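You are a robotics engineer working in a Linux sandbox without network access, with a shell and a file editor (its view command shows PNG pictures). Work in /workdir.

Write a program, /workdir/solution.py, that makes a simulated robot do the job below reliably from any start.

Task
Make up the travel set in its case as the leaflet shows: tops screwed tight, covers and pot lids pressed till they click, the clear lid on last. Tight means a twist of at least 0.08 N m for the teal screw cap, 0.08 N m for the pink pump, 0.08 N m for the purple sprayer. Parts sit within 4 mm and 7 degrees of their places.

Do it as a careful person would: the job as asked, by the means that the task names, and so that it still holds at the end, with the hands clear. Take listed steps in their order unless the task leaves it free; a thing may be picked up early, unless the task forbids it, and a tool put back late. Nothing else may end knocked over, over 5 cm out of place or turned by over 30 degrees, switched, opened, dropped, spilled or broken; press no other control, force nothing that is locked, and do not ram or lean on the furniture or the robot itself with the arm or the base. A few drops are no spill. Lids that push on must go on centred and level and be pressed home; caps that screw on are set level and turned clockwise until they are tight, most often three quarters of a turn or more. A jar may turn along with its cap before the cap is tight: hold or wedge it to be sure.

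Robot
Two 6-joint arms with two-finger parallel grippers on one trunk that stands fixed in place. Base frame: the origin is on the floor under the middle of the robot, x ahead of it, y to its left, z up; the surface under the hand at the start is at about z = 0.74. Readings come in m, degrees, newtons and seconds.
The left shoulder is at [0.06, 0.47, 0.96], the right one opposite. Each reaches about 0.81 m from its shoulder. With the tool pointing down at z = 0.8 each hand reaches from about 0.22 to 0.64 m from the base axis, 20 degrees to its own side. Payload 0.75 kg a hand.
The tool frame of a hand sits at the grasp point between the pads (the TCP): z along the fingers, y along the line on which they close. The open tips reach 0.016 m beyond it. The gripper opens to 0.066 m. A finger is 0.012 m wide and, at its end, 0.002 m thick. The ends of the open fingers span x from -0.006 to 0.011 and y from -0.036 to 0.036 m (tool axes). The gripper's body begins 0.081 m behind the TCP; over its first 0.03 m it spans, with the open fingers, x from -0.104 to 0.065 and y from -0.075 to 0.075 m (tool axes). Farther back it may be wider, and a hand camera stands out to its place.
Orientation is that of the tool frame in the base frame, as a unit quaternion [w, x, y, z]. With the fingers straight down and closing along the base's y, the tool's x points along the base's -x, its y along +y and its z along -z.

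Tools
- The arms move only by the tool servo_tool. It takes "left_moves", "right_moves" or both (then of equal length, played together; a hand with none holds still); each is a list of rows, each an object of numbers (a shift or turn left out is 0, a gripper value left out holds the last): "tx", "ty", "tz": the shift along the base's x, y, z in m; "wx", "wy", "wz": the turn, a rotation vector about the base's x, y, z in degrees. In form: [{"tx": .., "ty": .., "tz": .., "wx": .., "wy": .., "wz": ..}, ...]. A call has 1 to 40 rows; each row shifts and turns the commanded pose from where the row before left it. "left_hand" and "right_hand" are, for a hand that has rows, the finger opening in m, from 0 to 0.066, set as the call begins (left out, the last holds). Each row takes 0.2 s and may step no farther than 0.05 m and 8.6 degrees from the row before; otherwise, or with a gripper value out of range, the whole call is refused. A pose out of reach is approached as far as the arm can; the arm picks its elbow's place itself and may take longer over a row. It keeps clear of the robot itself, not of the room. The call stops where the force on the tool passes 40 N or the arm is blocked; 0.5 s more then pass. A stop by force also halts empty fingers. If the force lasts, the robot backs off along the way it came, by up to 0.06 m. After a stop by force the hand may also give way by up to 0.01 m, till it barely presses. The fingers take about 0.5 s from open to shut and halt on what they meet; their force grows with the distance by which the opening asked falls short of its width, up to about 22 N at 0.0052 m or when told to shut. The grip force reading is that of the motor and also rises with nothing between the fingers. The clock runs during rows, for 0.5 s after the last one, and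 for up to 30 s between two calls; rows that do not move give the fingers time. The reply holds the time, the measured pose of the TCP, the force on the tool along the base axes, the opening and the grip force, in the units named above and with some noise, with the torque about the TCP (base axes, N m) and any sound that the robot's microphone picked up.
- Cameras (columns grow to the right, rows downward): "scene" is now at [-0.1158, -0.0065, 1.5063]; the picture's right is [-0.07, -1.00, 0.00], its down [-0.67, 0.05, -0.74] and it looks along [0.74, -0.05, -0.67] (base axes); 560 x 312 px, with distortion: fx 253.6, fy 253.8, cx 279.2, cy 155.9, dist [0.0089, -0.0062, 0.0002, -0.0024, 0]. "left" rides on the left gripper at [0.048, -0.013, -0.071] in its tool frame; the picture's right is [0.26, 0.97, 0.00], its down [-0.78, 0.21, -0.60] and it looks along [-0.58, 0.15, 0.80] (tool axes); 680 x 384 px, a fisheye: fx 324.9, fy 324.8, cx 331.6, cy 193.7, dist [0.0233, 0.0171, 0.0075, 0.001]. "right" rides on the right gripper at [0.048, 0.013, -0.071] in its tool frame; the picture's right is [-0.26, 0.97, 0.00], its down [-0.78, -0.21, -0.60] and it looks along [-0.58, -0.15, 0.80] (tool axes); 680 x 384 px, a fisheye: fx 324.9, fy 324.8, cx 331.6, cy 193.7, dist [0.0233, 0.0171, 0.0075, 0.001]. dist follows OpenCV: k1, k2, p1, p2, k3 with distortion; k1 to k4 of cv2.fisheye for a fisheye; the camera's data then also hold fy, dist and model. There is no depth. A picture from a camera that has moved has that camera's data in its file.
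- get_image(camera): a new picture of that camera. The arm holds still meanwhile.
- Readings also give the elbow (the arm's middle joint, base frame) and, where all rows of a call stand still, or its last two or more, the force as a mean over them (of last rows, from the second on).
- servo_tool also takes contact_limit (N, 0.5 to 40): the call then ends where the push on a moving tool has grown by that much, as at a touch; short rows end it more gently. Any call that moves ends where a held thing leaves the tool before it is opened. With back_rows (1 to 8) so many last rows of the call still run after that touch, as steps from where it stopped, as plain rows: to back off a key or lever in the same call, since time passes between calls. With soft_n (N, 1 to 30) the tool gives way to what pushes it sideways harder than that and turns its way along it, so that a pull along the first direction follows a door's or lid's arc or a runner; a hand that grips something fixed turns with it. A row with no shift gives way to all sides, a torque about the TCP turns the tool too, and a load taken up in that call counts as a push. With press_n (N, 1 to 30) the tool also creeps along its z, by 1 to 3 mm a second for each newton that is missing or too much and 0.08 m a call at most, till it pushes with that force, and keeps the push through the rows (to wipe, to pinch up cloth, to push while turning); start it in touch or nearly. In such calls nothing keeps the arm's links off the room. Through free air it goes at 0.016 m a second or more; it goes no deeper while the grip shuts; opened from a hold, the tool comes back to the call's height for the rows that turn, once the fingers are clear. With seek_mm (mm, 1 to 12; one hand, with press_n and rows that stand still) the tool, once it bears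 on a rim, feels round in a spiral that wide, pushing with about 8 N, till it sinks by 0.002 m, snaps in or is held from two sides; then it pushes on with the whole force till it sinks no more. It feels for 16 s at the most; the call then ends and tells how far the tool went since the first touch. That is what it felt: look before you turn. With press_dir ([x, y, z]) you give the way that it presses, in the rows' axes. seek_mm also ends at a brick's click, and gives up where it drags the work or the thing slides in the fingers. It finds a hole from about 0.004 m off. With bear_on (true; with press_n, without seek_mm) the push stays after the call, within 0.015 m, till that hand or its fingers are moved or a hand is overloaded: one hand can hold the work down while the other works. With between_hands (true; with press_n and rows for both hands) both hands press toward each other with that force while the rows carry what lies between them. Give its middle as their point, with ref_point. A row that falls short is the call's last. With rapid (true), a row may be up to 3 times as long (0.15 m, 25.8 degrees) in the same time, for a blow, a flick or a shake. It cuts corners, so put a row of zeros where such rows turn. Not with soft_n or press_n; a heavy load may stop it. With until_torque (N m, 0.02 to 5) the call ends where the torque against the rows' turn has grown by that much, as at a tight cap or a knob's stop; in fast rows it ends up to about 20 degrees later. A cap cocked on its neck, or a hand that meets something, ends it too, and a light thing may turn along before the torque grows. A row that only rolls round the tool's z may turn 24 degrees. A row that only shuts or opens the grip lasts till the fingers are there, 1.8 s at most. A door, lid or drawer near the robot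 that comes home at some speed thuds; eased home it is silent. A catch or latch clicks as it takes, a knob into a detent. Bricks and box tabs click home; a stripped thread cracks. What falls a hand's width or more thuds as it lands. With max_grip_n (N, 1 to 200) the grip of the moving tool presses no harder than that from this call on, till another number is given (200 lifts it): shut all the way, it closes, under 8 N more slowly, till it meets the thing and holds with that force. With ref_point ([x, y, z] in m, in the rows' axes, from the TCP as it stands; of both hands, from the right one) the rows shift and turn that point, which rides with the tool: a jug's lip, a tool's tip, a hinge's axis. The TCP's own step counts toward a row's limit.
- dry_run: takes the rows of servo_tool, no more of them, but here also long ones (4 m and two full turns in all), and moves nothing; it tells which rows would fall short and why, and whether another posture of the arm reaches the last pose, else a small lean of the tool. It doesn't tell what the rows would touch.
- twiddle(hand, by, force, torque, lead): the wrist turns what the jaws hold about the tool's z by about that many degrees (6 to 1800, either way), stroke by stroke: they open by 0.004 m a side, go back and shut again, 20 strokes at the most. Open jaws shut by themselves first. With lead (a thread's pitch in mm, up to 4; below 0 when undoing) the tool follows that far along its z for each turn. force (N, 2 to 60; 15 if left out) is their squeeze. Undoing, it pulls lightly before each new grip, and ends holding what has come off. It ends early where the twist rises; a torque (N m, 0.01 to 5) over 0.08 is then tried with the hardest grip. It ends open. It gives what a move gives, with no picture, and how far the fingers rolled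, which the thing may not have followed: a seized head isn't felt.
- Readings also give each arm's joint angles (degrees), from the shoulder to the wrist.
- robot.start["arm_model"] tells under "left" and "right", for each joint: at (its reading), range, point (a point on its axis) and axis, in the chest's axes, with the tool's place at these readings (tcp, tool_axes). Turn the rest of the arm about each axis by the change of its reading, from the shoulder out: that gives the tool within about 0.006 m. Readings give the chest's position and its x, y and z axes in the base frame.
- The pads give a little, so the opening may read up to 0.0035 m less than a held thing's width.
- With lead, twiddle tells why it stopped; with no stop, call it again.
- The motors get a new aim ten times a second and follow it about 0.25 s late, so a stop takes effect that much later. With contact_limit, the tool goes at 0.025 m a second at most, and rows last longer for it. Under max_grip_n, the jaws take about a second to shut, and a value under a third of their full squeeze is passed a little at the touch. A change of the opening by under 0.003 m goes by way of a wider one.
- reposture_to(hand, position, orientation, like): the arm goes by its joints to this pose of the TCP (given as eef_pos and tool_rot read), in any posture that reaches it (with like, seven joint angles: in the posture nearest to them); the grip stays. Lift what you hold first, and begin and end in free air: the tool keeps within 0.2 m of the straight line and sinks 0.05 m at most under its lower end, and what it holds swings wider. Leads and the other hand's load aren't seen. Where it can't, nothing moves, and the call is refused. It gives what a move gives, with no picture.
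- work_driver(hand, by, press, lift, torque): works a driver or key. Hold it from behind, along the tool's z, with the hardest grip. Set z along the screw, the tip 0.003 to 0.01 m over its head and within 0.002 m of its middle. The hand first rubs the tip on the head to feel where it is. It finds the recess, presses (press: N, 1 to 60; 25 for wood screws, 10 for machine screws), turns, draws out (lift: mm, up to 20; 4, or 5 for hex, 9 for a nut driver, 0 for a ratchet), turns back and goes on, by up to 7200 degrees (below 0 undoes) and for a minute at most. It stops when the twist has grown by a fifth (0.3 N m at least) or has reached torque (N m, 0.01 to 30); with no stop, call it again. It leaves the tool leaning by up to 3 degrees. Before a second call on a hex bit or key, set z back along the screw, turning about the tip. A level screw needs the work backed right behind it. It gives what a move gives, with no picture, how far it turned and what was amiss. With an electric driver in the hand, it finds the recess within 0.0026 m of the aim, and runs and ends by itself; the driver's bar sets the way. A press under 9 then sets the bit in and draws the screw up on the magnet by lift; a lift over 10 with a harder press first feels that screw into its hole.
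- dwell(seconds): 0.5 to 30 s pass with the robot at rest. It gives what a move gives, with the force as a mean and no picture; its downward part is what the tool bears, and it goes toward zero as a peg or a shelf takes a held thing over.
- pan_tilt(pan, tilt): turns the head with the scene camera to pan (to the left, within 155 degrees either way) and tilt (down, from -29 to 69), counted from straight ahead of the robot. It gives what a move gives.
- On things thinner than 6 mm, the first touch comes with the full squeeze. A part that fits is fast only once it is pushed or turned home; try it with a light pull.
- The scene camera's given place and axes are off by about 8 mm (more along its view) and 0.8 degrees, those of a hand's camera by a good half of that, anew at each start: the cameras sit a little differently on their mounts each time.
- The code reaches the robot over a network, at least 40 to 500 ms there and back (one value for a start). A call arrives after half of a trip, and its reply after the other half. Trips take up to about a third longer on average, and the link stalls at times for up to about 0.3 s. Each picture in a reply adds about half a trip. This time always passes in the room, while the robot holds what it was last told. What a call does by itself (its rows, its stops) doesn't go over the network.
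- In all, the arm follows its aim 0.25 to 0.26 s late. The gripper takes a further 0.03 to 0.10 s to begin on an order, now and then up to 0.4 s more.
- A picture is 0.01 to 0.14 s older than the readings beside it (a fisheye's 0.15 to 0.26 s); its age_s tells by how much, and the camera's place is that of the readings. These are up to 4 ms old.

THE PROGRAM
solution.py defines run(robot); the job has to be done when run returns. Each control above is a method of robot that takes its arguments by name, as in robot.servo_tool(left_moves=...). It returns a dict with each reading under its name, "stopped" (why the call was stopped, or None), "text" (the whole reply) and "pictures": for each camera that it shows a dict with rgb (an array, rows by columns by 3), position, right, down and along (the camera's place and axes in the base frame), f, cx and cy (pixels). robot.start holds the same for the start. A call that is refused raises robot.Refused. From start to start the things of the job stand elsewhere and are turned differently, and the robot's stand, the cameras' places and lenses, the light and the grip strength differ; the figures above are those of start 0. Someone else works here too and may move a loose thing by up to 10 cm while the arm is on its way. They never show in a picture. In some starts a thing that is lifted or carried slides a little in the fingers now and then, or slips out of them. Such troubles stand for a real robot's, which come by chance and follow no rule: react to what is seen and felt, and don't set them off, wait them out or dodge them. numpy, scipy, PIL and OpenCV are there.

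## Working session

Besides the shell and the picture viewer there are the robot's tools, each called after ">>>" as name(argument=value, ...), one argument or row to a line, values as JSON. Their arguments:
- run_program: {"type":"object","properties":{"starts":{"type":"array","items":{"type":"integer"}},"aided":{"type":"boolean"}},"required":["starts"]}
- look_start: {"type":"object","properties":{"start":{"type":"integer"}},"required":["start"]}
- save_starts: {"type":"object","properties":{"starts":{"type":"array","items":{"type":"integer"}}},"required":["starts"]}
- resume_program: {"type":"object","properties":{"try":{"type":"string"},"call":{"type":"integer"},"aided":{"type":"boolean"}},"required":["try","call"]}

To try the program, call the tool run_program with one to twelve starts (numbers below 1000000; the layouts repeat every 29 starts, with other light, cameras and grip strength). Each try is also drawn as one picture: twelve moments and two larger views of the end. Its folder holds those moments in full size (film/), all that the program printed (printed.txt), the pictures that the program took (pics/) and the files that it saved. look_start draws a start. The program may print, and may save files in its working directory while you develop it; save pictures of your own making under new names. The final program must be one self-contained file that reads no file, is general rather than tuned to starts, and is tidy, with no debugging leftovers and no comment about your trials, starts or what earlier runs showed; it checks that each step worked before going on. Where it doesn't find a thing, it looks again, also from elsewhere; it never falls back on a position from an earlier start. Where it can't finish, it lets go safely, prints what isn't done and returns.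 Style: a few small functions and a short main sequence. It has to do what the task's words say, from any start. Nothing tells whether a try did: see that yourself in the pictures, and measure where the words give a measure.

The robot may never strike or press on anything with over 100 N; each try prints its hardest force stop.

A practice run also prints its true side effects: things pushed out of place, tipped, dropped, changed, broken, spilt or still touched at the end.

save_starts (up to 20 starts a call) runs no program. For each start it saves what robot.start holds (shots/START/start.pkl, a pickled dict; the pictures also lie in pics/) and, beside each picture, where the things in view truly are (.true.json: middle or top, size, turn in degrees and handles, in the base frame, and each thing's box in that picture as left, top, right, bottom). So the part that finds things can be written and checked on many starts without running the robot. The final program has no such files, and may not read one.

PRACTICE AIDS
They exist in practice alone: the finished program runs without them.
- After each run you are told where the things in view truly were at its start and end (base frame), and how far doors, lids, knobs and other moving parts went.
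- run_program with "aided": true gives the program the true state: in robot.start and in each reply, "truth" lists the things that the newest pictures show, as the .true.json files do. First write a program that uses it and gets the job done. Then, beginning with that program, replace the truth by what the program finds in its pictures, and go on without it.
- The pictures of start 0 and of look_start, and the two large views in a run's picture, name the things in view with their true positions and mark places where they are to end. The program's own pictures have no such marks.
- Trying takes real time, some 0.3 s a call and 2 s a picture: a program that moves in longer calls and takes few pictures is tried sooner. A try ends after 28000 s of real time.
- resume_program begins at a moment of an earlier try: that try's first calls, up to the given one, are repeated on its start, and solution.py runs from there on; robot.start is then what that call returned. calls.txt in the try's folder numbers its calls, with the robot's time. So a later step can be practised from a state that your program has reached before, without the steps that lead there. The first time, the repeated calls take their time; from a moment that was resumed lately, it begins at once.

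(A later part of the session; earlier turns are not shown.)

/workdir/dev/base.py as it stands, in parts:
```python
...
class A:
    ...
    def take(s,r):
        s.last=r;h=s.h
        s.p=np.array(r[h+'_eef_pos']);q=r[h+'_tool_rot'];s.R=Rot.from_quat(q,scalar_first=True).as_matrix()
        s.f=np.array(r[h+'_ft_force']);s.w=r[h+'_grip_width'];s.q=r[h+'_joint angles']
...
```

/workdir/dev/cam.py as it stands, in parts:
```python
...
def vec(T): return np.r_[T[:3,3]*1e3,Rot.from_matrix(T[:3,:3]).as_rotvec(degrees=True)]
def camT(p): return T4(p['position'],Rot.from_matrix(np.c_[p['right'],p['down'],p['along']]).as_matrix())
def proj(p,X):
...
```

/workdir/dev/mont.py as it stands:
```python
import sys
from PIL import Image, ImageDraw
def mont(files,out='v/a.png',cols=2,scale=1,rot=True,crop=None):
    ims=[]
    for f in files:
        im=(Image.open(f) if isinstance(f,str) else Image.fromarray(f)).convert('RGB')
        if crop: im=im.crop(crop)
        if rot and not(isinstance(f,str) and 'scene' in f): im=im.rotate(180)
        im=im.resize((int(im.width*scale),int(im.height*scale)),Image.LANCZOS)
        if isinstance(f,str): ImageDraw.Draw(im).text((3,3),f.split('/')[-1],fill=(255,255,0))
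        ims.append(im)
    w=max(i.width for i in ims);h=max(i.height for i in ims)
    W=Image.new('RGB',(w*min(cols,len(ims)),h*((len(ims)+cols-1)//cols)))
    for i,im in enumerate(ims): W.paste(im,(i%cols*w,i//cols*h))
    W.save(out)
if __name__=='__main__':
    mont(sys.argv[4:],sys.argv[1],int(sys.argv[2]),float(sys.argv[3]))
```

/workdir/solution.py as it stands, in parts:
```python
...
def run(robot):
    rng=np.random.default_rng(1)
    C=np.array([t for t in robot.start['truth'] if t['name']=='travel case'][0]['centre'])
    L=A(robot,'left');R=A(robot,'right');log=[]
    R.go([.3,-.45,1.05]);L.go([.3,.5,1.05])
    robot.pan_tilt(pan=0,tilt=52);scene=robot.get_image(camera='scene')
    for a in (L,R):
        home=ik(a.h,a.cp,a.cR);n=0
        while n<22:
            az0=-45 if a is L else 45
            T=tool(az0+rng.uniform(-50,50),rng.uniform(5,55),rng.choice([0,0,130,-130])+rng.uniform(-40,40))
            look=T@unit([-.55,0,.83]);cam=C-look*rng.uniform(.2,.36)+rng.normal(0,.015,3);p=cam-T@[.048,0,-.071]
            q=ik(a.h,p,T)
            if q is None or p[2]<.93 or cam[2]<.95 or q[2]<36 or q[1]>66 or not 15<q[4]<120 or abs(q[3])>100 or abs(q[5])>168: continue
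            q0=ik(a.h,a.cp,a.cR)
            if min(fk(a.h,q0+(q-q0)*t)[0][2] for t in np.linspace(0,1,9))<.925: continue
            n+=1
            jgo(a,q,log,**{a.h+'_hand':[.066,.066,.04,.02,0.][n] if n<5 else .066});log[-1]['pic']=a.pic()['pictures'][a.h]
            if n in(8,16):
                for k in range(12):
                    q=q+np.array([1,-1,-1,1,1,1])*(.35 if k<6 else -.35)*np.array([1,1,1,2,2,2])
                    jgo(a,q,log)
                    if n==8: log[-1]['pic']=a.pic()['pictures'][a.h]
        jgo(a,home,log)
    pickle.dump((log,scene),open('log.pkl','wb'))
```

```bash
mkdir -p /workdir/src && cd /workdir/src && cat > 10_geometry.py <<'E'
"""Makes up the travel set in its case, in the leaflet's order.

Lengths are in mm and angles in degrees; poses are 4x4 matrices. The arms' readings are
calibrated against the case first, so that cameras and fingers share one accurate frame.
"""
import itertools
from dataclasses import dataclass
from functools import cached_property, lru_cache

import cv2
import numpy as np
from numpy.linalg import inv, norm
from scipy import ndimage


class Trouble(Exception):
    """A step did not work out."""


# ---------------------------------------------------------------- geometry

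def pose(shift=(0, 0, 0), turn=(0, 0, 0)):
    matrix = np.eye(4)
    matrix[:3, :3] = cv2.Rodrigues(np.radians(np.array(turn, float)))[0]
    matrix[:3, 3] = shift
    return matrix


def spin(angle):
    return pose(turn=(0, 0, angle))


def pitch(angle):
    return pose(turn=(0, angle, 0))


def rise(height):
    return pose((0, 0, height))


def twist(matrix):
    """Shift and rotation vector of a pose."""
    turn = cv2.Rodrigues(np.ascontiguousarray(matrix[:3, :3]))[0].ravel()
    return np.r_[matrix[:3, 3], np.degrees(turn)]


def nudged(matrix, change):
    """The pose shifted, and turned about its own origin, along the outer axes."""
    result = pose(matrix[:3, 3] + change[:3], change[3:6])
    result[:3, :3] = result[:3, :3] @ matrix[:3, :3]
    return result


def difference(goal, start):
    """The change that nudges start to goal."""
    return np.r_[goal[:3, 3] - start[:3, 3], twist(goal @ inv(start))[3:]]


def carry(matrix, points):
    return np.asarray(points) @ matrix[:3, :3].T + matrix[:3, 3]


def unit(vectors):
    return vectors / (norm(vectors, axis=-1, keepdims=True) + 1e-12)


def heading(vector):
    return np.degrees(np.arctan2(vector[1], vector[0]))


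def tilt(vector):
    """Angle from straight up."""
    return np.degrees(np.arctan2(norm(vector[:2]), vector[2]))


def wrap(angle):
    return (angle + 180) % 360 - 180


def solve(residual, spread, start=None, scale=np.inf, rounds=4):
    """Robust Gauss-Newton with a prior of the given spread about zero.

    Returns the solution, its residuals and its information matrix."""
    prior = np.diag(1 / np.square(np.array(spread, float)))
    x = np.zeros(len(spread)) if start is None else start
    for _ in range(rounds):
        error = residual(x)
        slopes = np.array([(residual(x + step) - error) / 0.01 for step in np.eye(len(x)) * 0.01])
        weighted = slopes / (1 + (error / scale) ** 2)
        information = weighted @ slopes.T + prior
        x = x - np.linalg.solve(information, weighted @ error + prior @ x)
    return x, residual(x), information


E
cat > 30_arm.py <<'E'
# ---------------------------------------------------------------- the arms

UPPER_ARM, FOREARM, HAND_LENGTH, ELBOW_OFFSET = np.hypot(300, 60), 300.0, 199.7, 11.31
OPEN = 66.0
JOINT_LOW = np.array([-100, -60, 30, -150, 12, -170])
JOINT_HIGH = np.array([100, 67.5, 150, 150, 122, 170])
FRICTION = np.array([0.24, 0.65, 0.37, 0.08, 0.07, 0.35])  # how far each joint trails its aim
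DOWN = pitch(180)


def hand_pose(place, bearing, lean=0, roll=0):
    """Fingers down, their tips then swung out by lean toward the bearing."""
    return pose(place, (0, 0, bearing)) @ pitch(180 - lean) @ spin(roll)


class Arm:
    """One arm with its camera. Joint angles and poses are true ones unless named as read."""

    def __init__(self, robot, side):
        self.robot, self.side = robot, side
        self.sense = -1 if side == "left" else 1
        start = robot.start
        self.shoulder = 1000 * np.add(start["chest position"], start["arm_model"][side]["point"][1])
        self.base, self.offsets = pose(self.shoulder), np.zeros(6)
        self.note(start)
        self.mount = inv(self.read_tool(self.reading)) @ camera_pose(start["pictures"][side])
        self.trail = np.zeros(6)
        self.aim = self.reading + self.sag(self.reading)

    def chain(self, q):
        """The tool's pose from the shoulder."""
        elbow = spin(self.sense * q[0]) @ pitch(q[1]) @ pose((60, 0, 300), (0, q[2], 0))
        wrist = elbow @ pose((0, 0, FOREARM), (0, 0, self.sense * q[3])) @ pitch(q[4])
        return wrist @ pose((0, 0, HAND_LENGTH), (0, 0, self.sense * q[5]))

    def unchain(self, tool):
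        """Joint angles for a pose from the shoulder; the arm is straight if it is too far."""
        wrist = tool[:3, 3] - HAND_LENGTH * tool[:3, 2]
        span = min(norm(wrist), UPPER_ARM + FOREARM - 0.01)
        lift = np.degrees(np.arccos((UPPER_ARM ** 2 + span ** 2 - FOREARM ** 2) / (2 * UPPER_ARM * span)))
        bend = np.degrees(np.arccos((span ** 2 - UPPER_ARM ** 2 - FOREARM ** 2) / (2 * UPPER_ARM * FOREARM)))
        upper, lower = tilt(wrist) - lift - ELBOW_OFFSET, bend + ELBOW_OFFSET
        rest = pitch(-upper - lower) @ spin(-heading(wrist)) @ tool
        return np.array([self.sense * heading(wrist), upper, lower, self.sense * heading(rest[:, 2]),
                         tilt(rest[:, 2]), self.sense * heading((-rest[2, 0], rest[2, 1]))])

    def tool_at(self, q):
        return self.base @ self.chain(q)

    def joints_for(self, tool):
        return self.unchain(inv(self.base) @ tool)

    def read_tool(self, reading):
        return pose(self.shoulder) @ self.chain(reading)

    @property
    def joints(self):
        return self.reading + self.offsets

    @property
    def tool(self):
        return self.tool_at(self.joints)

    @staticmethod
    def sag(q):
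        """How far the aim has to lead each joint to bear the arm's weight."""
        upper, lower = np.sin(np.radians([q[1] + ELBOW_OFFSET, q[1] + q[2]]))
        return np.array([0, -1.2 * upper - 0.55 * lower, -0.55 * lower, 0, 0, 0])

    def note(self, reply):
        w, *axis = reply[self.side + "_tool_rot"]
        turn = unit(np.array(axis)) * 2 * np.degrees(np.arctan2(norm(axis), w))
        self.reading = self.unchain(pose(1000 * np.array(reply[self.side + "_eef_pos"]) - self.shoulder, turn))
        self.opening = 1000 * reply[self.side + "_grip_width"]
        self.force = np.array(reply[self.side + "_ft_force"])
        self.torque = np.array(reply[self.side + "_torque"])
        self.reply = reply

    def rows_to(self, aim, pace):
        """Rows that take the aim there along a straight line of the joints."""
        count = 1
        while True:
            tools = [self.read_tool(q) for q in np.linspace(self.aim, aim, count + 1)]
            steps = np.array([difference(b, a) for a, b in zip(tools, tools[1:])])
            excess = max(norm(steps[:, :3], axis=1).max() / pace, norm(steps[:, 3:], axis=1).max() / 8.4)
            if excess <= 1:
                self.aim = aim
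                return list(steps / [1000, 1000, 1000, 1, 1, 1])
            count = max(count + 1, int(count * excess))

    def drive(self, aims=(), pace=48, opening=None, rest=0, **options):
        """Runs through the aims at so many mm a row, then stands still for so many rows."""
        steps = [step for aim in aims for step in self.rows_to(aim, pace)] + [np.zeros(6)] * rest
        rows = [dict(zip(("tx", "ty", "tz", "wx", "wy", "wz"), map(float, step))) for step in steps]
        if opening is not None:
            options[self.side + "_hand"] = min(opening, OPEN) / 1000
        for first in range(0, len(rows), 40):
            self.note(self.robot.servo_tool(**{self.side + "_moves": rows[first:first + 40]}, **options))
            if self.reply["stopped"]:
                self.aim = self.reading + self.sag(self.reading)
                break

    def move(self, *path, **options):
        """Goes through the joint angles, leading each joint by what weight and friction take."""
        aims, last = [], self.joints
        for q in path:
            self.trail = np.clip(self.trail + 8 * (q - last), -1, 1)
            aims.append(q - self.offsets + self.sag(q) + FRICTION * self.trail)
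            last = q
        self.drive(aims, **options)

    def look(self):
        picture = self.robot.get_image(camera=self.side)["pictures"][self.side]
        view = View(picture, self.tool @ self.mount)
        for piece in finger_pieces(self.opening):
            view.hidden |= view.cover(carry(self.tool, piece), 2)
        return view


E
cat > 40_view.py <<'E'
# ---------------------------------------------------------------- pictures

def camera_pose(picture):
    u, _, v = np.linalg.svd(np.c_[picture["right"], picture["down"], picture["along"]])
    matrix = pose(1000 * np.array(picture["position"]))
    matrix[:3, :3] = u @ v
    return matrix


def sample(image, pixels):
    return cv2.remap(image, pixels.astype(np.float32), None, cv2.INTER_LINEAR, borderMode=cv2.BORDER_REPLICATE)


def grown(mask, pixels):
    disc = cv2.getStructuringElement(cv2.MORPH_ELLIPSE, (2 * pixels + 1,) * 2)
    return cv2.dilate(mask.astype(np.uint8), disc) > 0


class View:
    """A picture with its camera's pose and the pixels that are of no use."""

    def __init__(self, picture, camera):
        self.rgb = picture["rgb"].astype(np.float32)
        self.camera = camera
        self.fisheye = picture["model"] == "fisheye"
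        self.focal = np.array([picture["f"], picture["fy"]])
        self.centre = np.array([picture["cx"], picture["cy"]]) - 0.5
        self.distortion = np.array(picture["dist"], float)
        rows, columns = np.indices(self.rgb.shape[:2])
        self.hidden = np.hypot(columns - self.centre[0], rows - self.centre[1]) > 1.11 * self.focal[0]
        self.hidden[:2] = self.hidden[-2:] = self.hidden[:, :2] = self.hidden[:, -2:] = True

    def project(self, points):
        local = carry(inv(self.camera), points)
        radius, k = norm(local[..., :2], axis=-1) + 1e-9, self.distortion
        if self.fisheye:
            a = np.arctan2(radius, local[..., 2])
            bent = a * (1 + a * a * (k[0] + a * a * (k[1] + a * a * (k[2] + a * a * k[3]))))
        else:
            a = np.minimum(radius / np.maximum(local[..., 2], 1), 2)
            bent = a * (1 + a * a * (k[0] + a * a * k[1]))
        return local[..., :2] * (bent / radius)[..., None] * self.focal + self.centre

    def rays(self, pixels):
        lens = cv2.fisheye if self.fisheye else cv2
        flat = ((np.reshape(pixels, (-1, 1, 2)) - self.centre) / self.focal).astype(float)
        flat = lens.undistortPoints(flat, np.eye(3), self.distortion)[:, 0]
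        return unit(np.c_[flat, np.ones(len(flat))]) @ self.camera[:3, :3].T

    def on_level(self, pixels, height):
        rays, eye = self.rays(pixels), self.camera[:3, 3]
        return eye + rays * (height - eye[2]) / np.minimum(rays[:, 2:], -1e-3)

    def cover(self, points, margin=0):
        """The pixels that a convex thing takes up."""
        mask = np.zeros(self.hidden.shape, np.uint8)
        corners = np.clip(self.project(points), -2000, 2000) * 16
        cv2.fillConvexPoly(mask, cv2.convexHull(corners.astype(np.int32)), 1, shift=4)
        return grown(mask, margin)

    def shows(self, pixels, hidden=None):
        hidden = self.hidden if hidden is None else hidden
        index = np.clip(np.round(pixels), 0, np.array(hidden.shape[::-1]) - 1).astype(int)
        return ~hidden[index[..., 1], index[..., 0]]

    @cached_property
    def whiteness(self):
        return self.rgb.min(axis=2)

    def edge_pixels(self, place, edges):
        """Where edges (rows of point, tangent, outward) show, with their outward normals."""
        pixels, ahead, outside = (self.project(carry(place, edges[:, 0] + 0.1 * step))
                                  for step in (0, edges[:, 1], edges[:, 2]))
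        normals = unit((ahead - pixels)[:, ::-1] * [1, -1])
        return pixels, normals * np.sign(np.sum((outside - pixels) * normals, axis=1))[:, None]

    def match(self, place, edges, image, reach, least, hidden=None):
        """Pairs each edge point with the nearest steep outward fall of the image."""
        pixels, normals = self.edge_pixels(place, edges)
        steps = np.arange(-reach - 2, reach + 2.1, 0.5)
        lines = pixels[:, None] + normals[:, None] * steps[:, None]
        along = normals[:, None, ::-1] * [1, -1]
        profile = sum(sample(image, lines + k * along) for k in (-1, 0, 1)) / 3
        fall = -2 * ndimage.gaussian_filter1d(profile, 1.5, axis=1, order=1)
        fall = fall if fall.ndim == 2 else norm(fall, axis=2)
        before, here, after, steps = fall[:, 3:-5], fall[:, 4:-4], fall[:, 5:-3], steps[4:-4]
        merit = here * (here >= before) * (here > after) * (here > least) * np.exp(-0.5 * (steps / reach) ** 2)
        merit *= self.shows(lines[:, 4:-4], hidden)
        best = np.arange(len(pixels)), merit.argmax(axis=1)
        bow = np.minimum(before[best] - 2 * here[best] + after[best], -1e-6)
        found = pixels + normals * (steps[best[1]] + 0.25 * (before[best] - after[best]) / bow)[:, None]
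        shown = self.shows(pixels, hidden)
        good = shown & (merit[best] > 0)
        return Matches(self, edges[good, 0], found[good], normals[good], int(shown.sum()))


@dataclass
class Matches:
    view: View
    points: np.ndarray
    pixels: np.ndarray
    normals: np.ndarray
    sought: int

    def errors(self, place):
        return np.sum((self.view.project(carry(place, self.points)) - self.pixels) * self.normals, axis=1)


@dataclass
class Fit:
    place: np.ndarray
    share: float  # of the edge points sought, those that agree
    count: int
    information: np.ndarray


def fit_edges(find_matches, guess, spread, reaches):
    """Moves a pose till its edges lie on those in the pictures, searching ever more narrowly."""
    change = np.zeros(7)  # the last entry: how far all edges bleed outward, in pixels
    for reach in reaches:
        groups = find_matches(nudged(guess, change), reach)

        def residual(x):
            place = nudged(guess, x)
            return np.concatenate([group.errors(place) for group in groups] + [[]]) + x[6]

        change, errors, information = solve(residual, np.r_[spread, 0.15], change, max(0.4, reach / 4), 3)
    count = int(np.sum(np.abs(errors) < 0.9))
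    share = count / max(1, sum(group.sought for group in groups))
    return Fit(nudged(guess, change), share, count, information[:6, :6])


def rough_fit(view, guess, edges, image, reach):
    """Slides, turns and scales the edges' picture to where it fits best; gives that pose."""
    slope = np.stack(np.gradient(cv2.GaussianBlur(image, (0, 0), 2.5))[::-1], axis=-1)
    slope *= (~view.hidden / (norm(slope, axis=2) + 4))[..., None]
    pixels, normals = view.edge_pixels(guess, edges)
    middle, limit = pixels.mean(axis=0), np.array(image.shape[::-1]) - 1
    shifts = np.mgrid[-reach:reach + 1:3, -reach:reach + 1:3].reshape(2, -1).T
    trials = []
    for angle, size in itertools.product((-6, -3, 0, 3, 6), (0.92, 0.96, 1, 1.04, 1.08)):
        shape = (pixels - middle) @ spin(angle)[:2, :2] * size + middle
        index = np.clip(np.round(shape).astype(int) + shifts[:, None], 0, limit)
        scores = -np.einsum("spk,pk->s", slope[index[..., 1], index[..., 0]], normals)
        trials.append((scores.max(), shape + shifts[scores.argmax()]))
    best = max(trials, key=lambda trial: trial[0])[1]
    change = solve(lambda x: (view.project(carry(nudged(guess, x), edges[:, 0])) - best).ravel() / 10,
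                   (30, 30, 30, 3, 3, 3))[0]
    return nudged(guess, change)


E
cat > 20_things.py <<'E'
# ---------------------------------------------------------------- shapes

TABLE, FELT, DECK = 740.0, 748.0, 780.0  # heights of the table, the board and the case's white top


def outline(half_x, half_y, radius=0, at=(0, 0, 0), step=3.0, inward=False):
    """Edges (rows of point, tangent, outward) round a level rectangle with rounded corners."""
    rows = []
    for quarter, signs in enumerate(((1, 1), (-1, 1), (-1, -1), (1, -1))):
        corner = np.r_[np.multiply(signs, (half_x - radius, half_y - radius)), 0] + at
        side = 2 * ((half_y if quarter % 2 else half_x) - radius)
        arc, straight = (np.arange(0.5, round(n / step)) / max(1, round(n / step)) for n in (1.57 * radius, side))
        for turned, gone in [(t, 0) for t in arc] + [(1, t) for t in straight]:
            outward, tangent = spin(90 * (quarter + turned))[:3, :2].T
            rows.append((corner + radius * outward + gone * side * tangent, tangent, -outward if inward else outward))
    return np.array(rows)


def segment(start, end, outward, count):
    return np.array([(point, unit(np.subtract(end, start)), outward) for point in np.linspace(start, end, count)])


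# The case's frame: middle of its white top, x from the pots toward the bottles.
WELLS = {"teal": (27, 56), "pink": (27, 0), "purple": (27, -56), "yellow": (-29, 32), "green": (-29, -32)}
CASE_CUTOUTS = ([(18.05, 18.05, 6, (27, y, 0)) for y in (-56, 0, 56)]
                + [(3.7, 17.8, 0, (51.2, y, 0)) for y in (-56, 0, 56)]
                + [(20.2, 20.2, 20.2, (-29, y, 0)) for y in (-32, 32)]
                + [(7, 7, 0, (-29, y, 0)) for y in (-67.2, 67.2)])
CASE_EDGES = np.concatenate([outline(59.05, 86.05)] + [outline(*cutout, inward=True) for cutout in CASE_CUTOUTS])


def both_fingers(points, opening):
    """Points of one finger, given from its tip's inner face, set on either side of the tool."""
    shifted = np.add(points, (0, opening / 2, 0))
    return [shifted, shifted * (1, -1, 1)]


def finger_edges(opening):
    edges = np.concatenate([segment((0, 0.08, 15.8), (7, 0.08, 15.75), (0, 0, 1), 8),
                            segment((-2.13, 0.28, 14), (-15.75, 3.98, -25), (-1, -1, 0), 20),
                            segment((8.88, 2.52, 14), (16.74, 19.52, -25), (1, 1, 0), 20)])
    edges[:, 0, 1] += opening / 2
    return np.concatenate([edges, edges * (1, -1, 1)])


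def finger_pieces(opening):
    """The fingers as convex clouds of points, in the tool's frame."""
    corners = np.array([(8.5, 0, 16), (8.5, 1.7, 16), (-1.5, 0, 16), (-1.5, 1.7, 16), (19.5, 5.3, -39),
                        (19.5, 25.6, -39), (-33, 8.5, -75), (-33, 27, -75), (10, 8.5, -75), (10, 30, -75)])
    wedge = np.concatenate([np.linspace(a, b, 5) for a, b in itertools.combinations(corners, 2)])
    ring = outline(10.5, 10.5, 10.5)[:, 0]
    knuckle = np.concatenate([np.c_[ring[:, 0] + 16.5, np.full(len(ring), y), ring[:, 1] - 50] for y in (5.8, 17, 28)])
    return both_fingers(wedge, opening) + both_fingers(knuckle, opening)


E
cat > 50_calibrate.py <<'E'
# ---------------------------------------------------------------- the case and the calibration

def spot_case(view):
    """The case's rough pose and how well it matches, from a plan view of the picture."""
    cell = 4
    grid = np.mgrid[150:900:cell, -600:700:cell, DECK:DECK + 1].squeeze().transpose(1, 2, 0)
    plan = sample(view.whiteness, view.project(grid))
    trials = []
    for angle in range(0, 360, 5):
        template = np.zeros((57, 57), np.float32)
        for shape, shade in [((59, 86), 1.0)] + [(cutout, 0.3) for cutout in CASE_CUTOUTS]:
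            corners = carry(spin(angle), outline(*shape)[:, 0])[:, 1::-1] / cell + 28
            cv2.fillConvexPoly(template, np.round(corners * 16).astype(np.int32), shade, shift=4)
        _, score, _, (column, row) = cv2.minMaxLoc(cv2.matchTemplate(plan, template, cv2.TM_CCOEFF_NORMED))
        trials.append((score, pose(grid[row + 28, column + 28], (0, 0, angle))))
    return max(trials, key=lambda trial: trial[0])


def fit_case(view, guess, spread, reaches, hidden=None):
    return fit_edges(lambda place, reach: [view.match(place, CASE_EDGES, view.whiteness, reach, 4, hidden)],
                     guess, spread, reaches)


def whitening(fit, noise):
    return np.linalg.cholesky(inv(inv(fit.information) + np.diag(np.square(noise)))).T


class Calibration:
    """Finds an arm's joint offsets, the pose of its base and that of its camera on the hand."""

    SPREAD = (1, 0.5, 0.6, 2, 2, 2) + (15, 15, 1.5, 0.3, 0.3, 1) + (4, 4, 4, 0.5, 0.5, 0.5)

    def __init__(self, arm, case):
        self.arm, self.case, self.given_mount = arm, case, arm.mount
        self.values, self.sightings, self.views, self.fingers = np.zeros(18), [], [], None

    def unpack(self, x):
        return x[:6], nudged(pose(self.arm.shoulder), x[6:12]), nudged(self.given_mount, x[12:])

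    def residual(self, x):
        offsets, base, mount = self.unpack(x)
        errors = [weights @ difference(base @ self.arm.chain(reading + offsets) @ mount @ seen, self.case)
                  for reading, seen, weights in self.sightings]
        if self.fingers:
            seen, weights = self.fingers
            errors.append(weights @ twist(mount @ seen))
        return np.concatenate(errors)

    def update(self):
        self.values, self.errors, _ = solve(self.residual, self.SPREAD, self.values)
        self.arm.offsets, self.arm.base, self.arm.mount = self.unpack(self.values)

    def sight_case(self):
        view = self.arm.look()
        self.views.append(view)
        view.hidden = grown(view.hidden, 8)
        guess = rough_fit(view, self.case, CASE_EDGES[::3], view.whiteness, 66 if len(self.sightings) < 3 else 24)
        fit = fit_case(view, guess, (20, 20, 20, 5, 5, 5), (6, 4, 3, 2, 1.5))
        if fit.share > 0.6 and fit.count > 200:
            weights = whitening(fit, (0.2, 0.2, 0.25, 0.07, 0.07, 0.07))
            self.sightings.append((self.arm.reading, inv(view.camera) @ fit.place, weights))
            self.update()

    def sight_fingers(self):
        """In the mean of the pictures the room blurs away and the fingers stay."""
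        darkness = -np.mean([view.rgb.mean(axis=2) for view in self.views], axis=0)
        view, edges = View(self.arm.robot.start["pictures"][self.arm.side], self.arm.mount), finger_edges(OPEN)
        fit = fit_edges(lambda place, reach: [view.match(place, edges, darkness, reach, 3)],
                        np.eye(4), (1.5, 1.5, 1.5, 0.5, 0.5, 3), (14, 8, 4, 2))
        if fit.share > 0.6:
            self.fingers = inv(view.camera) @ fit.place, whitening(fit, (0.15, 0.15, 0.2, 0.05, 0.05, 0.05))
            self.update()


def viewpoint(arm, target, distance, swing, lean, roll):
    """Joint angles that show the target just beyond the fingertips, or None if there are none."""
    bearing = heading(target - arm.shoulder) + swing
    for more in range(0, 50, 4):
        tool = hand_pose((0, 0, 0), bearing, lean + more, roll)
        tool[:3, 3] = target - tool[:3, :3] @ (arm.mount[:3, 3] + distance * unit(np.array([-0.3, -0.12 * arm.sense, 1])))
        q = arm.joints_for(tool)
        if np.all((q > JOINT_LOW) & (q < JOINT_HIGH)):
            return q
    return None


def calibrate(arm, case):
    calibration = Calibration(arm, case)
    for distance, swing, lean, roll in ((270, 0, 0, 0), (290, -55, 28, 0), (340, 0, 35, 15), (290, 55, 28, 0),
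                                        (255, 40, 15, 110), (270, -10, 35, 120), (290, 0, 10, 10),
                                        (270, -10, 30, -90), (255, -30, 5, -120)):
        q = viewpoint(arm, case[:3, 3], distance, arm.sense * swing, lean, arm.sense * roll)
        if q is not None:
            arm.move(q, opening=OPEN, rest=2)
            calibration.sight_case()
    if len(calibration.sightings) < 5:
        raise Trouble(f"the {arm.side} camera does not make out the case")
    calibration.sight_fingers()
    return calibration


E
cd /workdir && cat > dev/lib.py <<'E'
import glob,pickle,sys,json
sys.path.insert(0,'/workdir/dev')
for f in sorted(glob.glob('/workdir/src/*.py')): exec(compile(open(f).read(),f,'exec'))
from mont import mont
np.set_printoptions(precision=2,suppress=True,linewidth=170)
class Fake:
    def __init__(s,n): s.start=pickle.load(open(f'/workdir/shots/{n}/start.pkl','rb'))
def truth(s):
    T={}
    for f in sorted(glob.glob(f'/workdir/shots/{s%29}/pics/*.true.json')):
        for t in json.load(open(f))['things']: T[t['name']]=t
    return T
E
cd dev; python3 -c "
from lib import *
for s in (1,2,6,13):
    _,sc=pickle.load(open(f'../runs/005_start{s}/log.pkl','rb'));p=sc['pictures']['scene'];v=View(p,camera_pose(p));sc,T=spot_case(v);f=fit_case(v,T,(8,8,.01,.01,.01,4),(3,2,1.5));print(sc,twist(T),twist(f.place),f.share)
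for c in ((495,18),(545,18),(495,168)):
  for side in('left','right'):
    arm=Arm(Fake(0),side);print(c,side)
    for distance, swing, lean, roll in ((270, 0, 0, 0), (290, -55, 28, 0), (340, 0, 35, 15), (290, 55, 28, 0),(255, 40, 15, 110), (270, -10, 35, 120), (290, 0, 10, 10),(270, -10, 30, -90), (255, -30, 5, -120)):
        q = viewpoint(arm, np.r_[c,780], distance, arm.sense * swing, lean, arm.sense * roll)
        print('   ',None if q is None else (q.round(),arm.tool_at(q)[:3,3].round()))
" | sed 's/array//g'
```

```text
0.6301414370536804 [498.  16. 780.   0.   0.   0.] [496.02  15.92 780.     0.     0.    -0.89] 0.8656716417910447
0.6554142832756042 [502.  20. 780.   0.   0.   0.] [499.43  21.97 780.    -0.     0.     0.22] 0.8656716417910447
0.6850025057792664 [486.  68. 780.   0.   0.   0.] [485.61  70.72 780.    -0.    -0.    -1.28] 0.8656716417910447
0.6956620812416077 [486.  12. 780.   0.   0.   0.] [486.09  14.25 780.    -0.     0.     0.64] 0.8656716417910447
(495, 18) left
    (([48., 42., 45., -0., 85.,  2.]), ([445.,  45., 961.]))
    (([ 66.,  44.,  48., -27.,  81.,  78.]), ([373., -21., 945.]))
    (([ 52.,   1., 115.,  -7.,  30.,  27.]), ([345., 121., 964.]))
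    (([ 27.,  34.,  66.,  28.,  74., -81.]), ([500., 146., 945.]))
    (([43., 47., 37., 10., 84., 66.]), ([476.,  39., 952.]))
    (([ 53.,  20.,  91., -16.,  36., 147.]), ([419.,  54., 950.]))
    (([49., 37., 51., -0., 82., 13.]), ([431.,  48., 977.]))
    (([ 47.,  17.,  98.,  -9.,  36., -73.]), ([424., 105., 933.]))
    (([ 47.,  48.,  36.,  -5.,  88., -90.]), ([476.,  54., 950.]))
(495, 18) right
    (([50., 42., 46., -0., 80.,  2.]), ([437., -20., 957.]))
    (([ 70.,  51.,  38., -31.,  84.,  78.]), ([360.,  54., 936.]))
    (([ 54.,   6., 109.,  -7.,  31.,  26.]), ([348., -90., 964.]))
    (([ 30.,  40.,  56.,  27.,  77., -78.]), ([ 505., -111.,  945.]))
    (([43., 51., 32., 13., 84., 65.]), ([476., -15., 951.]))
    (([ 54.,  25.,  83., -15.,  39., 145.]), ([420., -20., 950.]))
    (([51., 46., 35., -0., 89., 13.]), ([432., -14., 977.]))
    (([ 49.,  21.,  91.,  -9.,  39., -74.]), ([427., -72., 933.]))
    (([ 50.,  49.,  34.,  -7.,  85., -88.]), ([466., -23., 948.]))
(545, 18) left
    (([45., 45., 40., -0., 83.,  2.]), ([484.,  51., 956.]))
    (([ 64.,  55.,  31., -31.,  86.,  76.]), ([414., -30., 936.]))
    (([ 49.,   7., 107.,  -6.,  31.,  25.]), ([389., 112., 964.]))
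    (([ 25.,  43.,  51.,  27.,  79., -77.]), ([543., 146., 945.]))
    (([36., 47., 41., 17., 77., 62.]), ([522.,  62., 947.]))
    (([ 49.,  26.,  81., -14.,  40., 144.]), ([467.,  50., 950.]))
    (([46., 39., 49., -1., 78., 13.]), ([470.,  53., 972.]))
    (([ 44.,  23.,  88.,  -9.,  40., -74.]), ([470., 101., 933.]))
    (([ 46.,  45.,  44.,  -9.,  77., -86.]), ([501.,  58., 944.]))
(545, 18) right
    (([47., 45., 43., -1., 76.,  2.]), ([476., -26., 952.]))
    (([ 72.,  60.,  31., -44.,  83.,  85.]), ([383.,  67., 904.]))
    (([ 51.,  12., 101.,  -6.,  33.,  24.]), ([392., -82., 964.]))
    (([ 28.,  51.,  35.,  27.,  85., -73.]), ([ 548., -111.,  945.]))
    (([37., 50., 36., 20., 76., 60.]), ([523., -37., 945.]))
    (([ 51.,  31.,  72., -13.,  43., 143.]), ([468., -16., 950.]))
    (([48., 49., 31., -1., 86., 13.]), ([470., -20., 972.]))
    (([ 46.,  28.,  80.,  -8.,  43., -75.]), ([473., -69., 933.]))
    (([ 49.,  46.,  44., -12.,  73., -84.]), ([492., -27., 940.]))
(495, 168) left
    (([37., 30., 64., -0., 85.,  2.]), ([462., 170., 966.]))
    (([ 59.,  23.,  84., -29.,  70.,  89.]), ([383., 106., 945.]))
    (([ 44., -16., 134., -11.,  29.,  32.]), ([327., 239., 964.]))
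    (([ 11.,  17.,  95.,  30.,  66., -91.]), ([475., 295., 945.]))
    (([31., 23., 81., 11., 66., 62.]), ([472., 185., 952.]))
    (([ 43.,   3., 115., -21.,  30., 154.]), ([413., 188., 950.]))
    (([38., 15., 87., -1., 68., 14.]), ([427., 185., 977.]))
    (([ 36.,   0., 120., -11.,  30., -70.]), ([409., 239., 933.]))
    (([ 34.,  27.,  72.,  -2.,  76., -90.]), ([481., 198., 951.]))
(495, 168) right
    (([58., 49., 42., -1., 61.,  2.]), ([416.,  84., 931.]))
    None
    (([60., 27., 77., -4., 41., 22.]), ([363.,  42., 964.]))
    None
    (([41., 57., 36., 43., 62., 43.]), ([488.,  57., 915.]))
    (([ 61.,  47.,  46., -13.,  49., 141.]), ([418., 112., 944.]))
    (([58., 50., 36., -1., 69., 13.]), ([407.,  85., 952.]))
    (([ 57.,  47.,  45.,  -6.,  58., -77.]), ([440.,  70., 933.]))
    (([ 65.,  51.,  45., -27.,  57., -72.]), ([413.,  96., 917.]))
```

```bash
cd /workdir && cat > dev/xc.py <<'E'
import pickle,time,os
np.set_printoptions(precision=2,suppress=True,linewidth=170)
def TR(reply,name): 
    t=[t for t in reply['truth'] if t['name']==name]; return t[0] if t else None
def park(arm): arm.move(arm.joints_for(hand_pose((300,-470*arm.sense,1040),0)))
def savecal(s,arms,case): pickle.dump(({a.side:(a.offsets,a.base,a.mount,a.aim,a.trail) for a in arms},case),open(f'cal{s}.pkl','wb'))
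def loadcal(robot,s):
    d,case=pickle.load(open(f'/workdir/dev/cal{s}.pkl','rb'));st=robot.start
    s0=pickle.load(open(f'/workdir/shots/{s}/start.pkl','rb'))
    for k in('arm_model','pictures'):st[k]=s0[k]
    arms=[Arm(robot,h) for h in('left','right')]
    for a in arms:a.offsets,a.base,a.mount,a.aim,a.trail=d[a.side]
    return arms,case
def keep(arm,name,**k):
    r=arm.robot.get_image(camera=arm.side);pickle.dump(dict(pic=r['pictures'][arm.side],cam=arm.tool@arm.mount,tool=arm.tool,w=arm.opening,truth=r.get('truth'),**k),open(name+'.pkl','wb'));return r
E
cat > dev/e3.py <<'E'
def run(robot):
    L,R=arms=[Arm(robot,h) for h in('left','right')]
    for a in arms: park(a)
    robot.pan_tilt(pan=0,tilt=52);r=robot.get_image(camera='scene');p=r['pictures']['scene'];v=View(p,camera_pose(p))
    case=pose(np.array(TR(r,'travel case')['centre'])*1000+[0,0,16])
    for a in arms:
        t=time.time();c=calibrate(a,case);print(a.side,len(c.sightings),c.values,c.errors.std(),c.errors[-6:],time.time()-t);park(a)
    savecal(13,arms,case);print('cal done',R.reply['time_s'])
    for a,n in((L,'teal travel bottle'),(L,'green travel pot'),(L,'pink travel bottle'),(L,'pink pump'),(R,'teal screw cap'),(R,'green pot lid'),(R,'pink pump cover'),(R,'purple sprayer cover'),(R,'purple sprayer')):
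        c=np.array(TR(r,n)['centre'])*1000
        if n=='teal screw cap': park(L)
        for i,sw in enumerate((-45,45)):
            T=hand_pose(c+[0,0,75 if n=='teal travel bottle' else 55],heading(c-a.shoulder)+sw,5);up=hand_pose((c[0],c[1],930),heading(c-a.shoulder)+sw,5)
            a.move(*([a.joints_for(up)] if i==0 else []),a.joints_for(T),rest=2);keep(a,n.replace(' ','_')+str(i))
        a.move(a.joints_for(up))
    R.move(R.joints_for(hand_pose((380,-150,930),0)))
    L.move(L.joints_for(hand_pose((380,150,1000),-90,65)),rest=2)
    for b in(0,90,-90):
        R.move(R.joints_for(hand_pose((380,-150,930),b)),rest=2);keep(L,'hand%d'%b,other=R.tool)
    park(R)
    T=hand_pose((500,30,870),-45,18);L.move(L.joints_for(hand_pose((450,80,950),-45,18)),L.joints_for(T),rest=2)
    for k in range(30):
        d=np.array([1,1,1,1,1,1])*(.07 if k<14 else -.1)
        L.drive([L.aim+d]);print(k,L.aim-L.reading,L.reading)
    for k in range(3):L.drive(rest=1);print(k,L.aim-L.reading,L.reading)
E
cat src/*.py dev/xc.py dev/e3.py > solution.py; (sleep 40; top -bn1 | head -12) > /tmp/top.txt &
```

```text
(no output)
```

>>> run_program(
  starts=[13],
  aided=true,
)

```text
start 13: the program crashed; ended at 6 s after 4 calls; force stops 0; side effects: none; picture: runs/006_start13/film.png
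truly, at the start (base frame, m): teal travel bottle middle [0.438, 0.265, 0.79], turned 176.0 degrees; pink travel bottle middle [0.318, 0.446, 0.757], turned -11.0 degrees; purple travel bottle middle [0.321, 0.153, 0.79], turned -61.0 degrees; yellow travel pot middle [0.29, 0.278, 0.766], turned -70.0 degrees; green travel pot middle [0.41, 0.211, 0.768], turned 93.0 degrees; clear case lid middle [0.517, 0.396, 0.816], turned 5.0 degrees; teal screw cap middle [0.315, -0.05, 0.757], turned -60.0 degrees; pink pump middle [0.367, 0.048, 0.76], turned 127.0 degrees; purple sprayer middle [0.519, -0.312, 0.76], turned 149.0 degrees; pink pump cover middle [0.314, -0.31, 0.762], turned -133.0 degrees; purple sprayer cover middle [0.488, -0.388, 0.753], turned -171.0 degrees; yellow pot lid middle [0.441, -0.375, 0.753], turned 105.0 degrees; green pot lid middle [0.358, -0.12, 0.756], turned 54.0 degrees; brown felt board middle [0.455, 0.018, 0.771], turned -90.0 degrees; travel case middle [0.495, 0.018, 0.764], turned -90.0 degrees
truly, at the end (base frame, m): teal travel bottle middle [0.438, 0.265, 0.79], turned 176.0 degrees; pink travel bottle middle [0.318, 0.446, 0.757], turned -11.0 degrees; purple travel bottle middle [0.321, 0.153, 0.79], turned -61.0 degrees; yellow travel pot middle [0.29, 0.278, 0.766], turned -70.0 degrees; green travel pot middle [0.41, 0.211, 0.768], turned 93.0 degrees; clear case lid middle [0.517, 0.396, 0.816], turned 5.0 degrees; teal screw cap middle [0.315, -0.05, 0.757], turned -60.0 degrees; pink pump middle [0.367, 0.048, 0.76], turned 127.0 degrees; purple sprayer middle [0.519, -0.312, 0.76], turned 149.0 degrees; pink pump cover middle [0.314, -0.31, 0.762], turned -133.0 degrees; purple sprayer cover middle [0.488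, -0.388, 0.753], turned -171.0 degrees; yellow pot lid middle [0.441, -0.375, 0.753], turned 105.0 degrees; green pot lid middle [0.358, -0.12, 0.756], turned 54.0 degrees
Traceback (most recent call last):
  File "solution.py", line 540, in run
    case=pose(np.array(TR(r,'travel case')['centre'])*1000+[0,0,16])
                       ~~~~~~~~~~~~~~~~~~~^^^^^^^^^^
TypeError: 'NoneType' object is not subscriptable
```

```bash
cd /workdir && ls runs/006_start13/pics; python3 - <<'E'
import pickle
for s in (1,13):
    _,sc=pickle.load(open(f'runs/005_start{s}/log.pkl','rb'));print([t['name'] for t in sc['truth']])
E
python3 dev/mont.py v/a.png 1 2 $(ls runs/006_start13/pics/*scene.png | tail -1)
```

```text
000_left.json
000_left.png
000_right.json
000_right.png
000_scene.json
000_scene.png
005_scene.json
005_scene.png
['teal travel bottle', 'pink travel bottle', 'purple travel bottle', 'yellow travel pot', 'green travel pot', 'clear case lid', 'teal screw cap', 'pink pump', 'purple sprayer', 'pink pump cover', 'purple sprayer cover', 'yellow pot lid', 'green pot lid']
['teal travel bottle', 'pink travel bottle', 'purple travel bottle', 'yellow travel pot', 'green travel pot', 'clear case lid', 'teal screw cap', 'pink pump', 'purple sprayer', 'pink pump cover', 'purple sprayer cover', 'yellow pot lid', 'green pot lid']
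```

View /workdir/v/a.png

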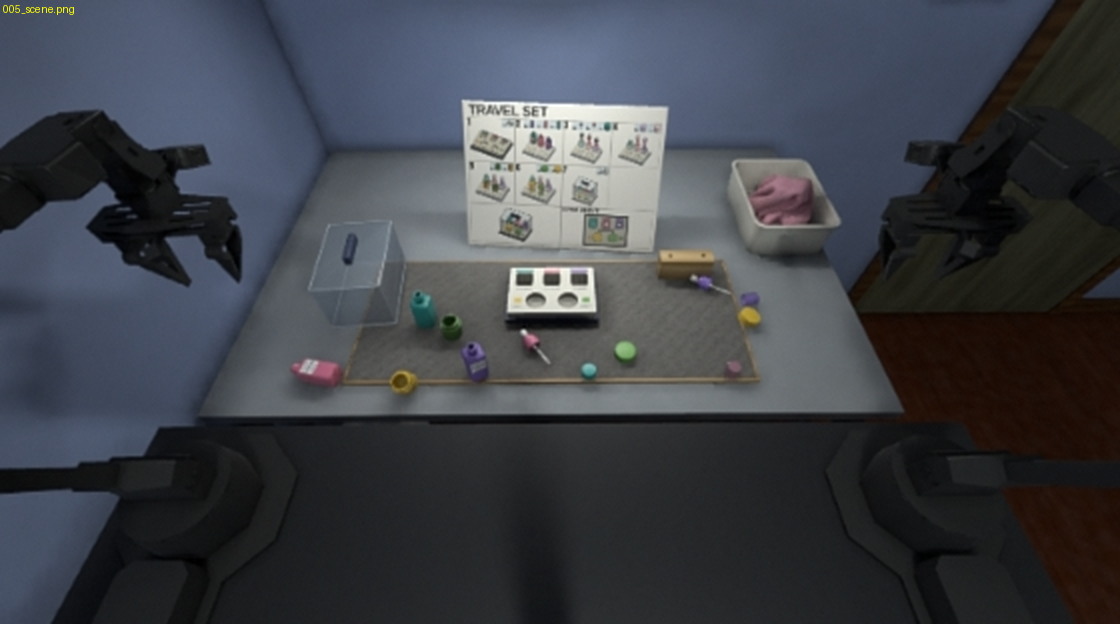

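>>> run_program(
  starts=[13],
  aided=true,
)

```text
start 13: the program ran to its end; ended at 212 s after 131 calls; force stops 0; side effects: none; picture: runs/007_start13/film.png
truly, at the start (base frame, m): teal travel bottle middle [0.438, 0.265, 0.79], turned 176.0 degrees; pink travel bottle middle [0.318, 0.446, 0.757], turned -11.0 degrees; purple travel bottle middle [0.321, 0.153, 0.79], turned -61.0 degrees; yellow travel pot middle [0.29, 0.278, 0.766], turned -70.0 degrees; green travel pot middle [0.41, 0.211, 0.768], turned 93.0 degrees; clear case lid middle [0.517, 0.396, 0.816], turned 5.0 degrees; teal screw cap middle [0.315, -0.05, 0.757], turned -60.0 degrees; pink pump middle [0.367, 0.048, 0.76], turned 127.0 degrees; purple sprayer middle [0.519, -0.312, 0.76], turned 149.0 degrees; pink pump cover middle [0.314, -0.31, 0.762], turned -133.0 degrees; purple sprayer cover middle [0.488, -0.388, 0.753], turned -171.0 degrees; yellow pot lid middle [0.441, -0.375, 0.753], turned 105.0 degrees; green pot lid middle [0.358, -0.12, 0.756], turned 54.0 degrees; brown felt board middle [0.455, 0.018, 0.771], turned -90.0 degrees; travel case middle [0.495, 0.018, 0.764], turned -90.0 degrees
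truly, at the end (base frame, m): teal travel bottle middle [0.436, 0.267, 0.79], turned 170.0 degrees; pink travel bottle middle [0.318, 0.446, 0.757], turned -11.0 degrees; purple travel bottle middle [0.321, 0.153, 0.79], turned -61.0 degrees; yellow travel pot middle [0.29, 0.278, 0.766], turned -70.0 degrees; green travel pot middle [0.41, 0.211, 0.768], turned 93.0 degrees; clear case lid middle [0.517, 0.396, 0.816], turned 5.0 degrees; teal screw cap middle [0.315, -0.05, 0.757], turned -60.0 degrees; pink pump middle [0.367, 0.048, 0.76], turned 127.0 degrees; purple sprayer middle [0.519, -0.312, 0.76], turned 149.0 degrees; pink pump cover middle [0.314, -0.31, 0.762], turned -133.0 degrees; purple sprayer cover middle [0.488, -0.388, 0.753], turned -171.0 degrees; yellow pot lid middle [0.441, -0.375, 0.753], turned 105.0 degrees; green pot lid middle [0.358, -0.12, 0.756], turned 54.0 degrees; travel case middle [0.495, 0.018, 0.764], turned -90.0 degrees; brown felt board middle [0.455, 0.018, 0.771], turned -90.0 degrees; travel set leaflet middle [0.743, -0.006, 0.873], turned -94.0 degrees
truly, parts that move: pedal bin lid turns from 0 (shut) to 94 (open) degrees: -0 at the start, -0 to -0 on the way, -0 at the end
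.1   0.27] [46.19 48.44 52.21 -2.82 60.77 -1.44]
2 [ 0.21 -0.71 -1.18  0.23  0.34  0.17] [46.21 48.51 52.43 -2.81 60.61 -1.26]
3 [ 0.31 -0.77 -0.85  0.13 -0.03  0.34] [46.18 48.64 52.17 -2.65 61.05 -1.36]
4 [ 0.35 -0.71 -0.97  0.19  0.12  0.23] [46.2  48.64 52.36 -2.64 60.96 -1.18]
5 [ 0.34 -0.68 -0.82  0.12  0.09  0.26] [46.29 48.69 52.28 -2.5  61.07 -1.15]
6 [ 0.38 -0.83 -0.58  0.13 -0.02  0.18] [46.32 48.91 52.11 -2.43 61.24 -0.99]
7 [ 0.34 -0.61 -1.13  0.18  0.67  0.12] [46.43 48.76 52.73 -2.41 60.62 -0.87]
8 [ 0.25 -0.67 -1.01  0.48  0.24 -0.19] [46.59 48.88 52.67 -2.65 61.12 -0.49]
9 [ 0.27 -0.71 -0.82  0.23  0.19 -0.06] [46.64 49.   52.56 -2.32 61.24 -0.55]
10 [ 0.29 -0.89 -0.65  0.33  0.16 -0.05] [46.68 49.25 52.46 -2.36 61.34 -0.49]
11 [ 0.34 -0.79 -0.74  0.37  0.23 -0.04] [46.71 49.21 52.62 -2.32 61.34 -0.43]
12 [ 0.36 -0.75 -0.58  0.19  0.23 -0.04] [46.76 49.25 52.53 -2.07 61.41 -0.36]
13 [ 0.33 -0.62 -0.85  0.29  0.32  0.02] [46.86 49.19 52.87 -2.1  61.4  -0.35]
14 [ 0.22 -0.98 -0.82  0.23 -0.17 -0.14] [46.87 49.45 52.73 -2.14 61.79 -0.28]
15 [ 0.17 -1.06 -0.91 -0.06  0.26  0.02] [46.82 49.42 52.73 -1.96 61.25 -0.54]
16 [ 0.03 -1.3  -0.74  0.42 -0.19 -0.16] [46.86 49.57 52.45 -2.53 61.61 -0.47]
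17 [-0.08 -1.28 -1.04  0.41 -0.01 -0.2 ] [46.87 49.44 52.65 -2.62 61.33 -0.52]
18 [-0.16 -1.45 -0.92 -0.04 -0.12 -0.27] [46.85 49.52 52.43 -2.28 61.33 -0.56]
19 [-0.22 -1.51 -1.08  0.17 -0.07 -0.29] [46.81 49.47 52.49 -2.58 61.19 -0.64]
20 [-0.34 -1.62 -1.12  0.11  0.14 -0.43] [46.83 49.49 52.44 -2.62 60.87 -0.6 ]
21 [-0.45 -1.77 -0.71  0.08 -0.2  -0.39] [46.84 49.53 51.93 -2.69 61.11 -0.73]
22 [-0.44 -1.87 -0.82  0.26 -0.15 -0.33] [46.73 49.53 51.94 -2.97 60.96 -0.9 ]
23 [-0.47 -1.84 -0.99  0.21 -0.08 -0.22] [46.65 49.41 52.01 -3.02 60.79 -1.1 ]
24 [-0.42 -1.9  -0.85  0.03 -0.2  -0.14] [46.51 49.37 51.77 -2.95 60.81 -1.29]
25 [-0.43 -2.1  -0.67  0.09 -0.04 -0.17] [46.42 49.47 51.49 -3.11 60.56 -1.36]
26 [-0.45 -2.19 -0.72  0.15 -0.4  -0.23] [46.34 49.45 51.44 -3.26 60.81 -1.4 ]
27 [-0.52 -2.2  -0.66  0.4  -0.52 -0.31] [46.31 49.37 51.28 -3.62 60.84 -1.41]
28 [-0.43 -2.26 -0.77  0.36 -0.06 -0.21] [46.12 49.33 51.29 -3.67 60.27 -1.62]
29 [-0.38 -2.47 -0.4   0.07 -0.47 -0.07] [45.97 49.43 50.82 -3.48 60.58 -1.85]
0 [-0.35 -2.45 -0.36 -0.01 -0.37 -0.02] [45.94 49.42 50.78 -3.4  60.48 -1.91]
1 [-0.34 -2.46 -0.31 -0.02 -0.42 -0.  ] [45.93 49.43 50.72 -3.4  60.53 -1.92]
2 [-0.32 -2.33 -0.53 -0.07 -0.17 -0.08] [45.91 49.3  50.95 -3.34 60.28 -1.85]
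```

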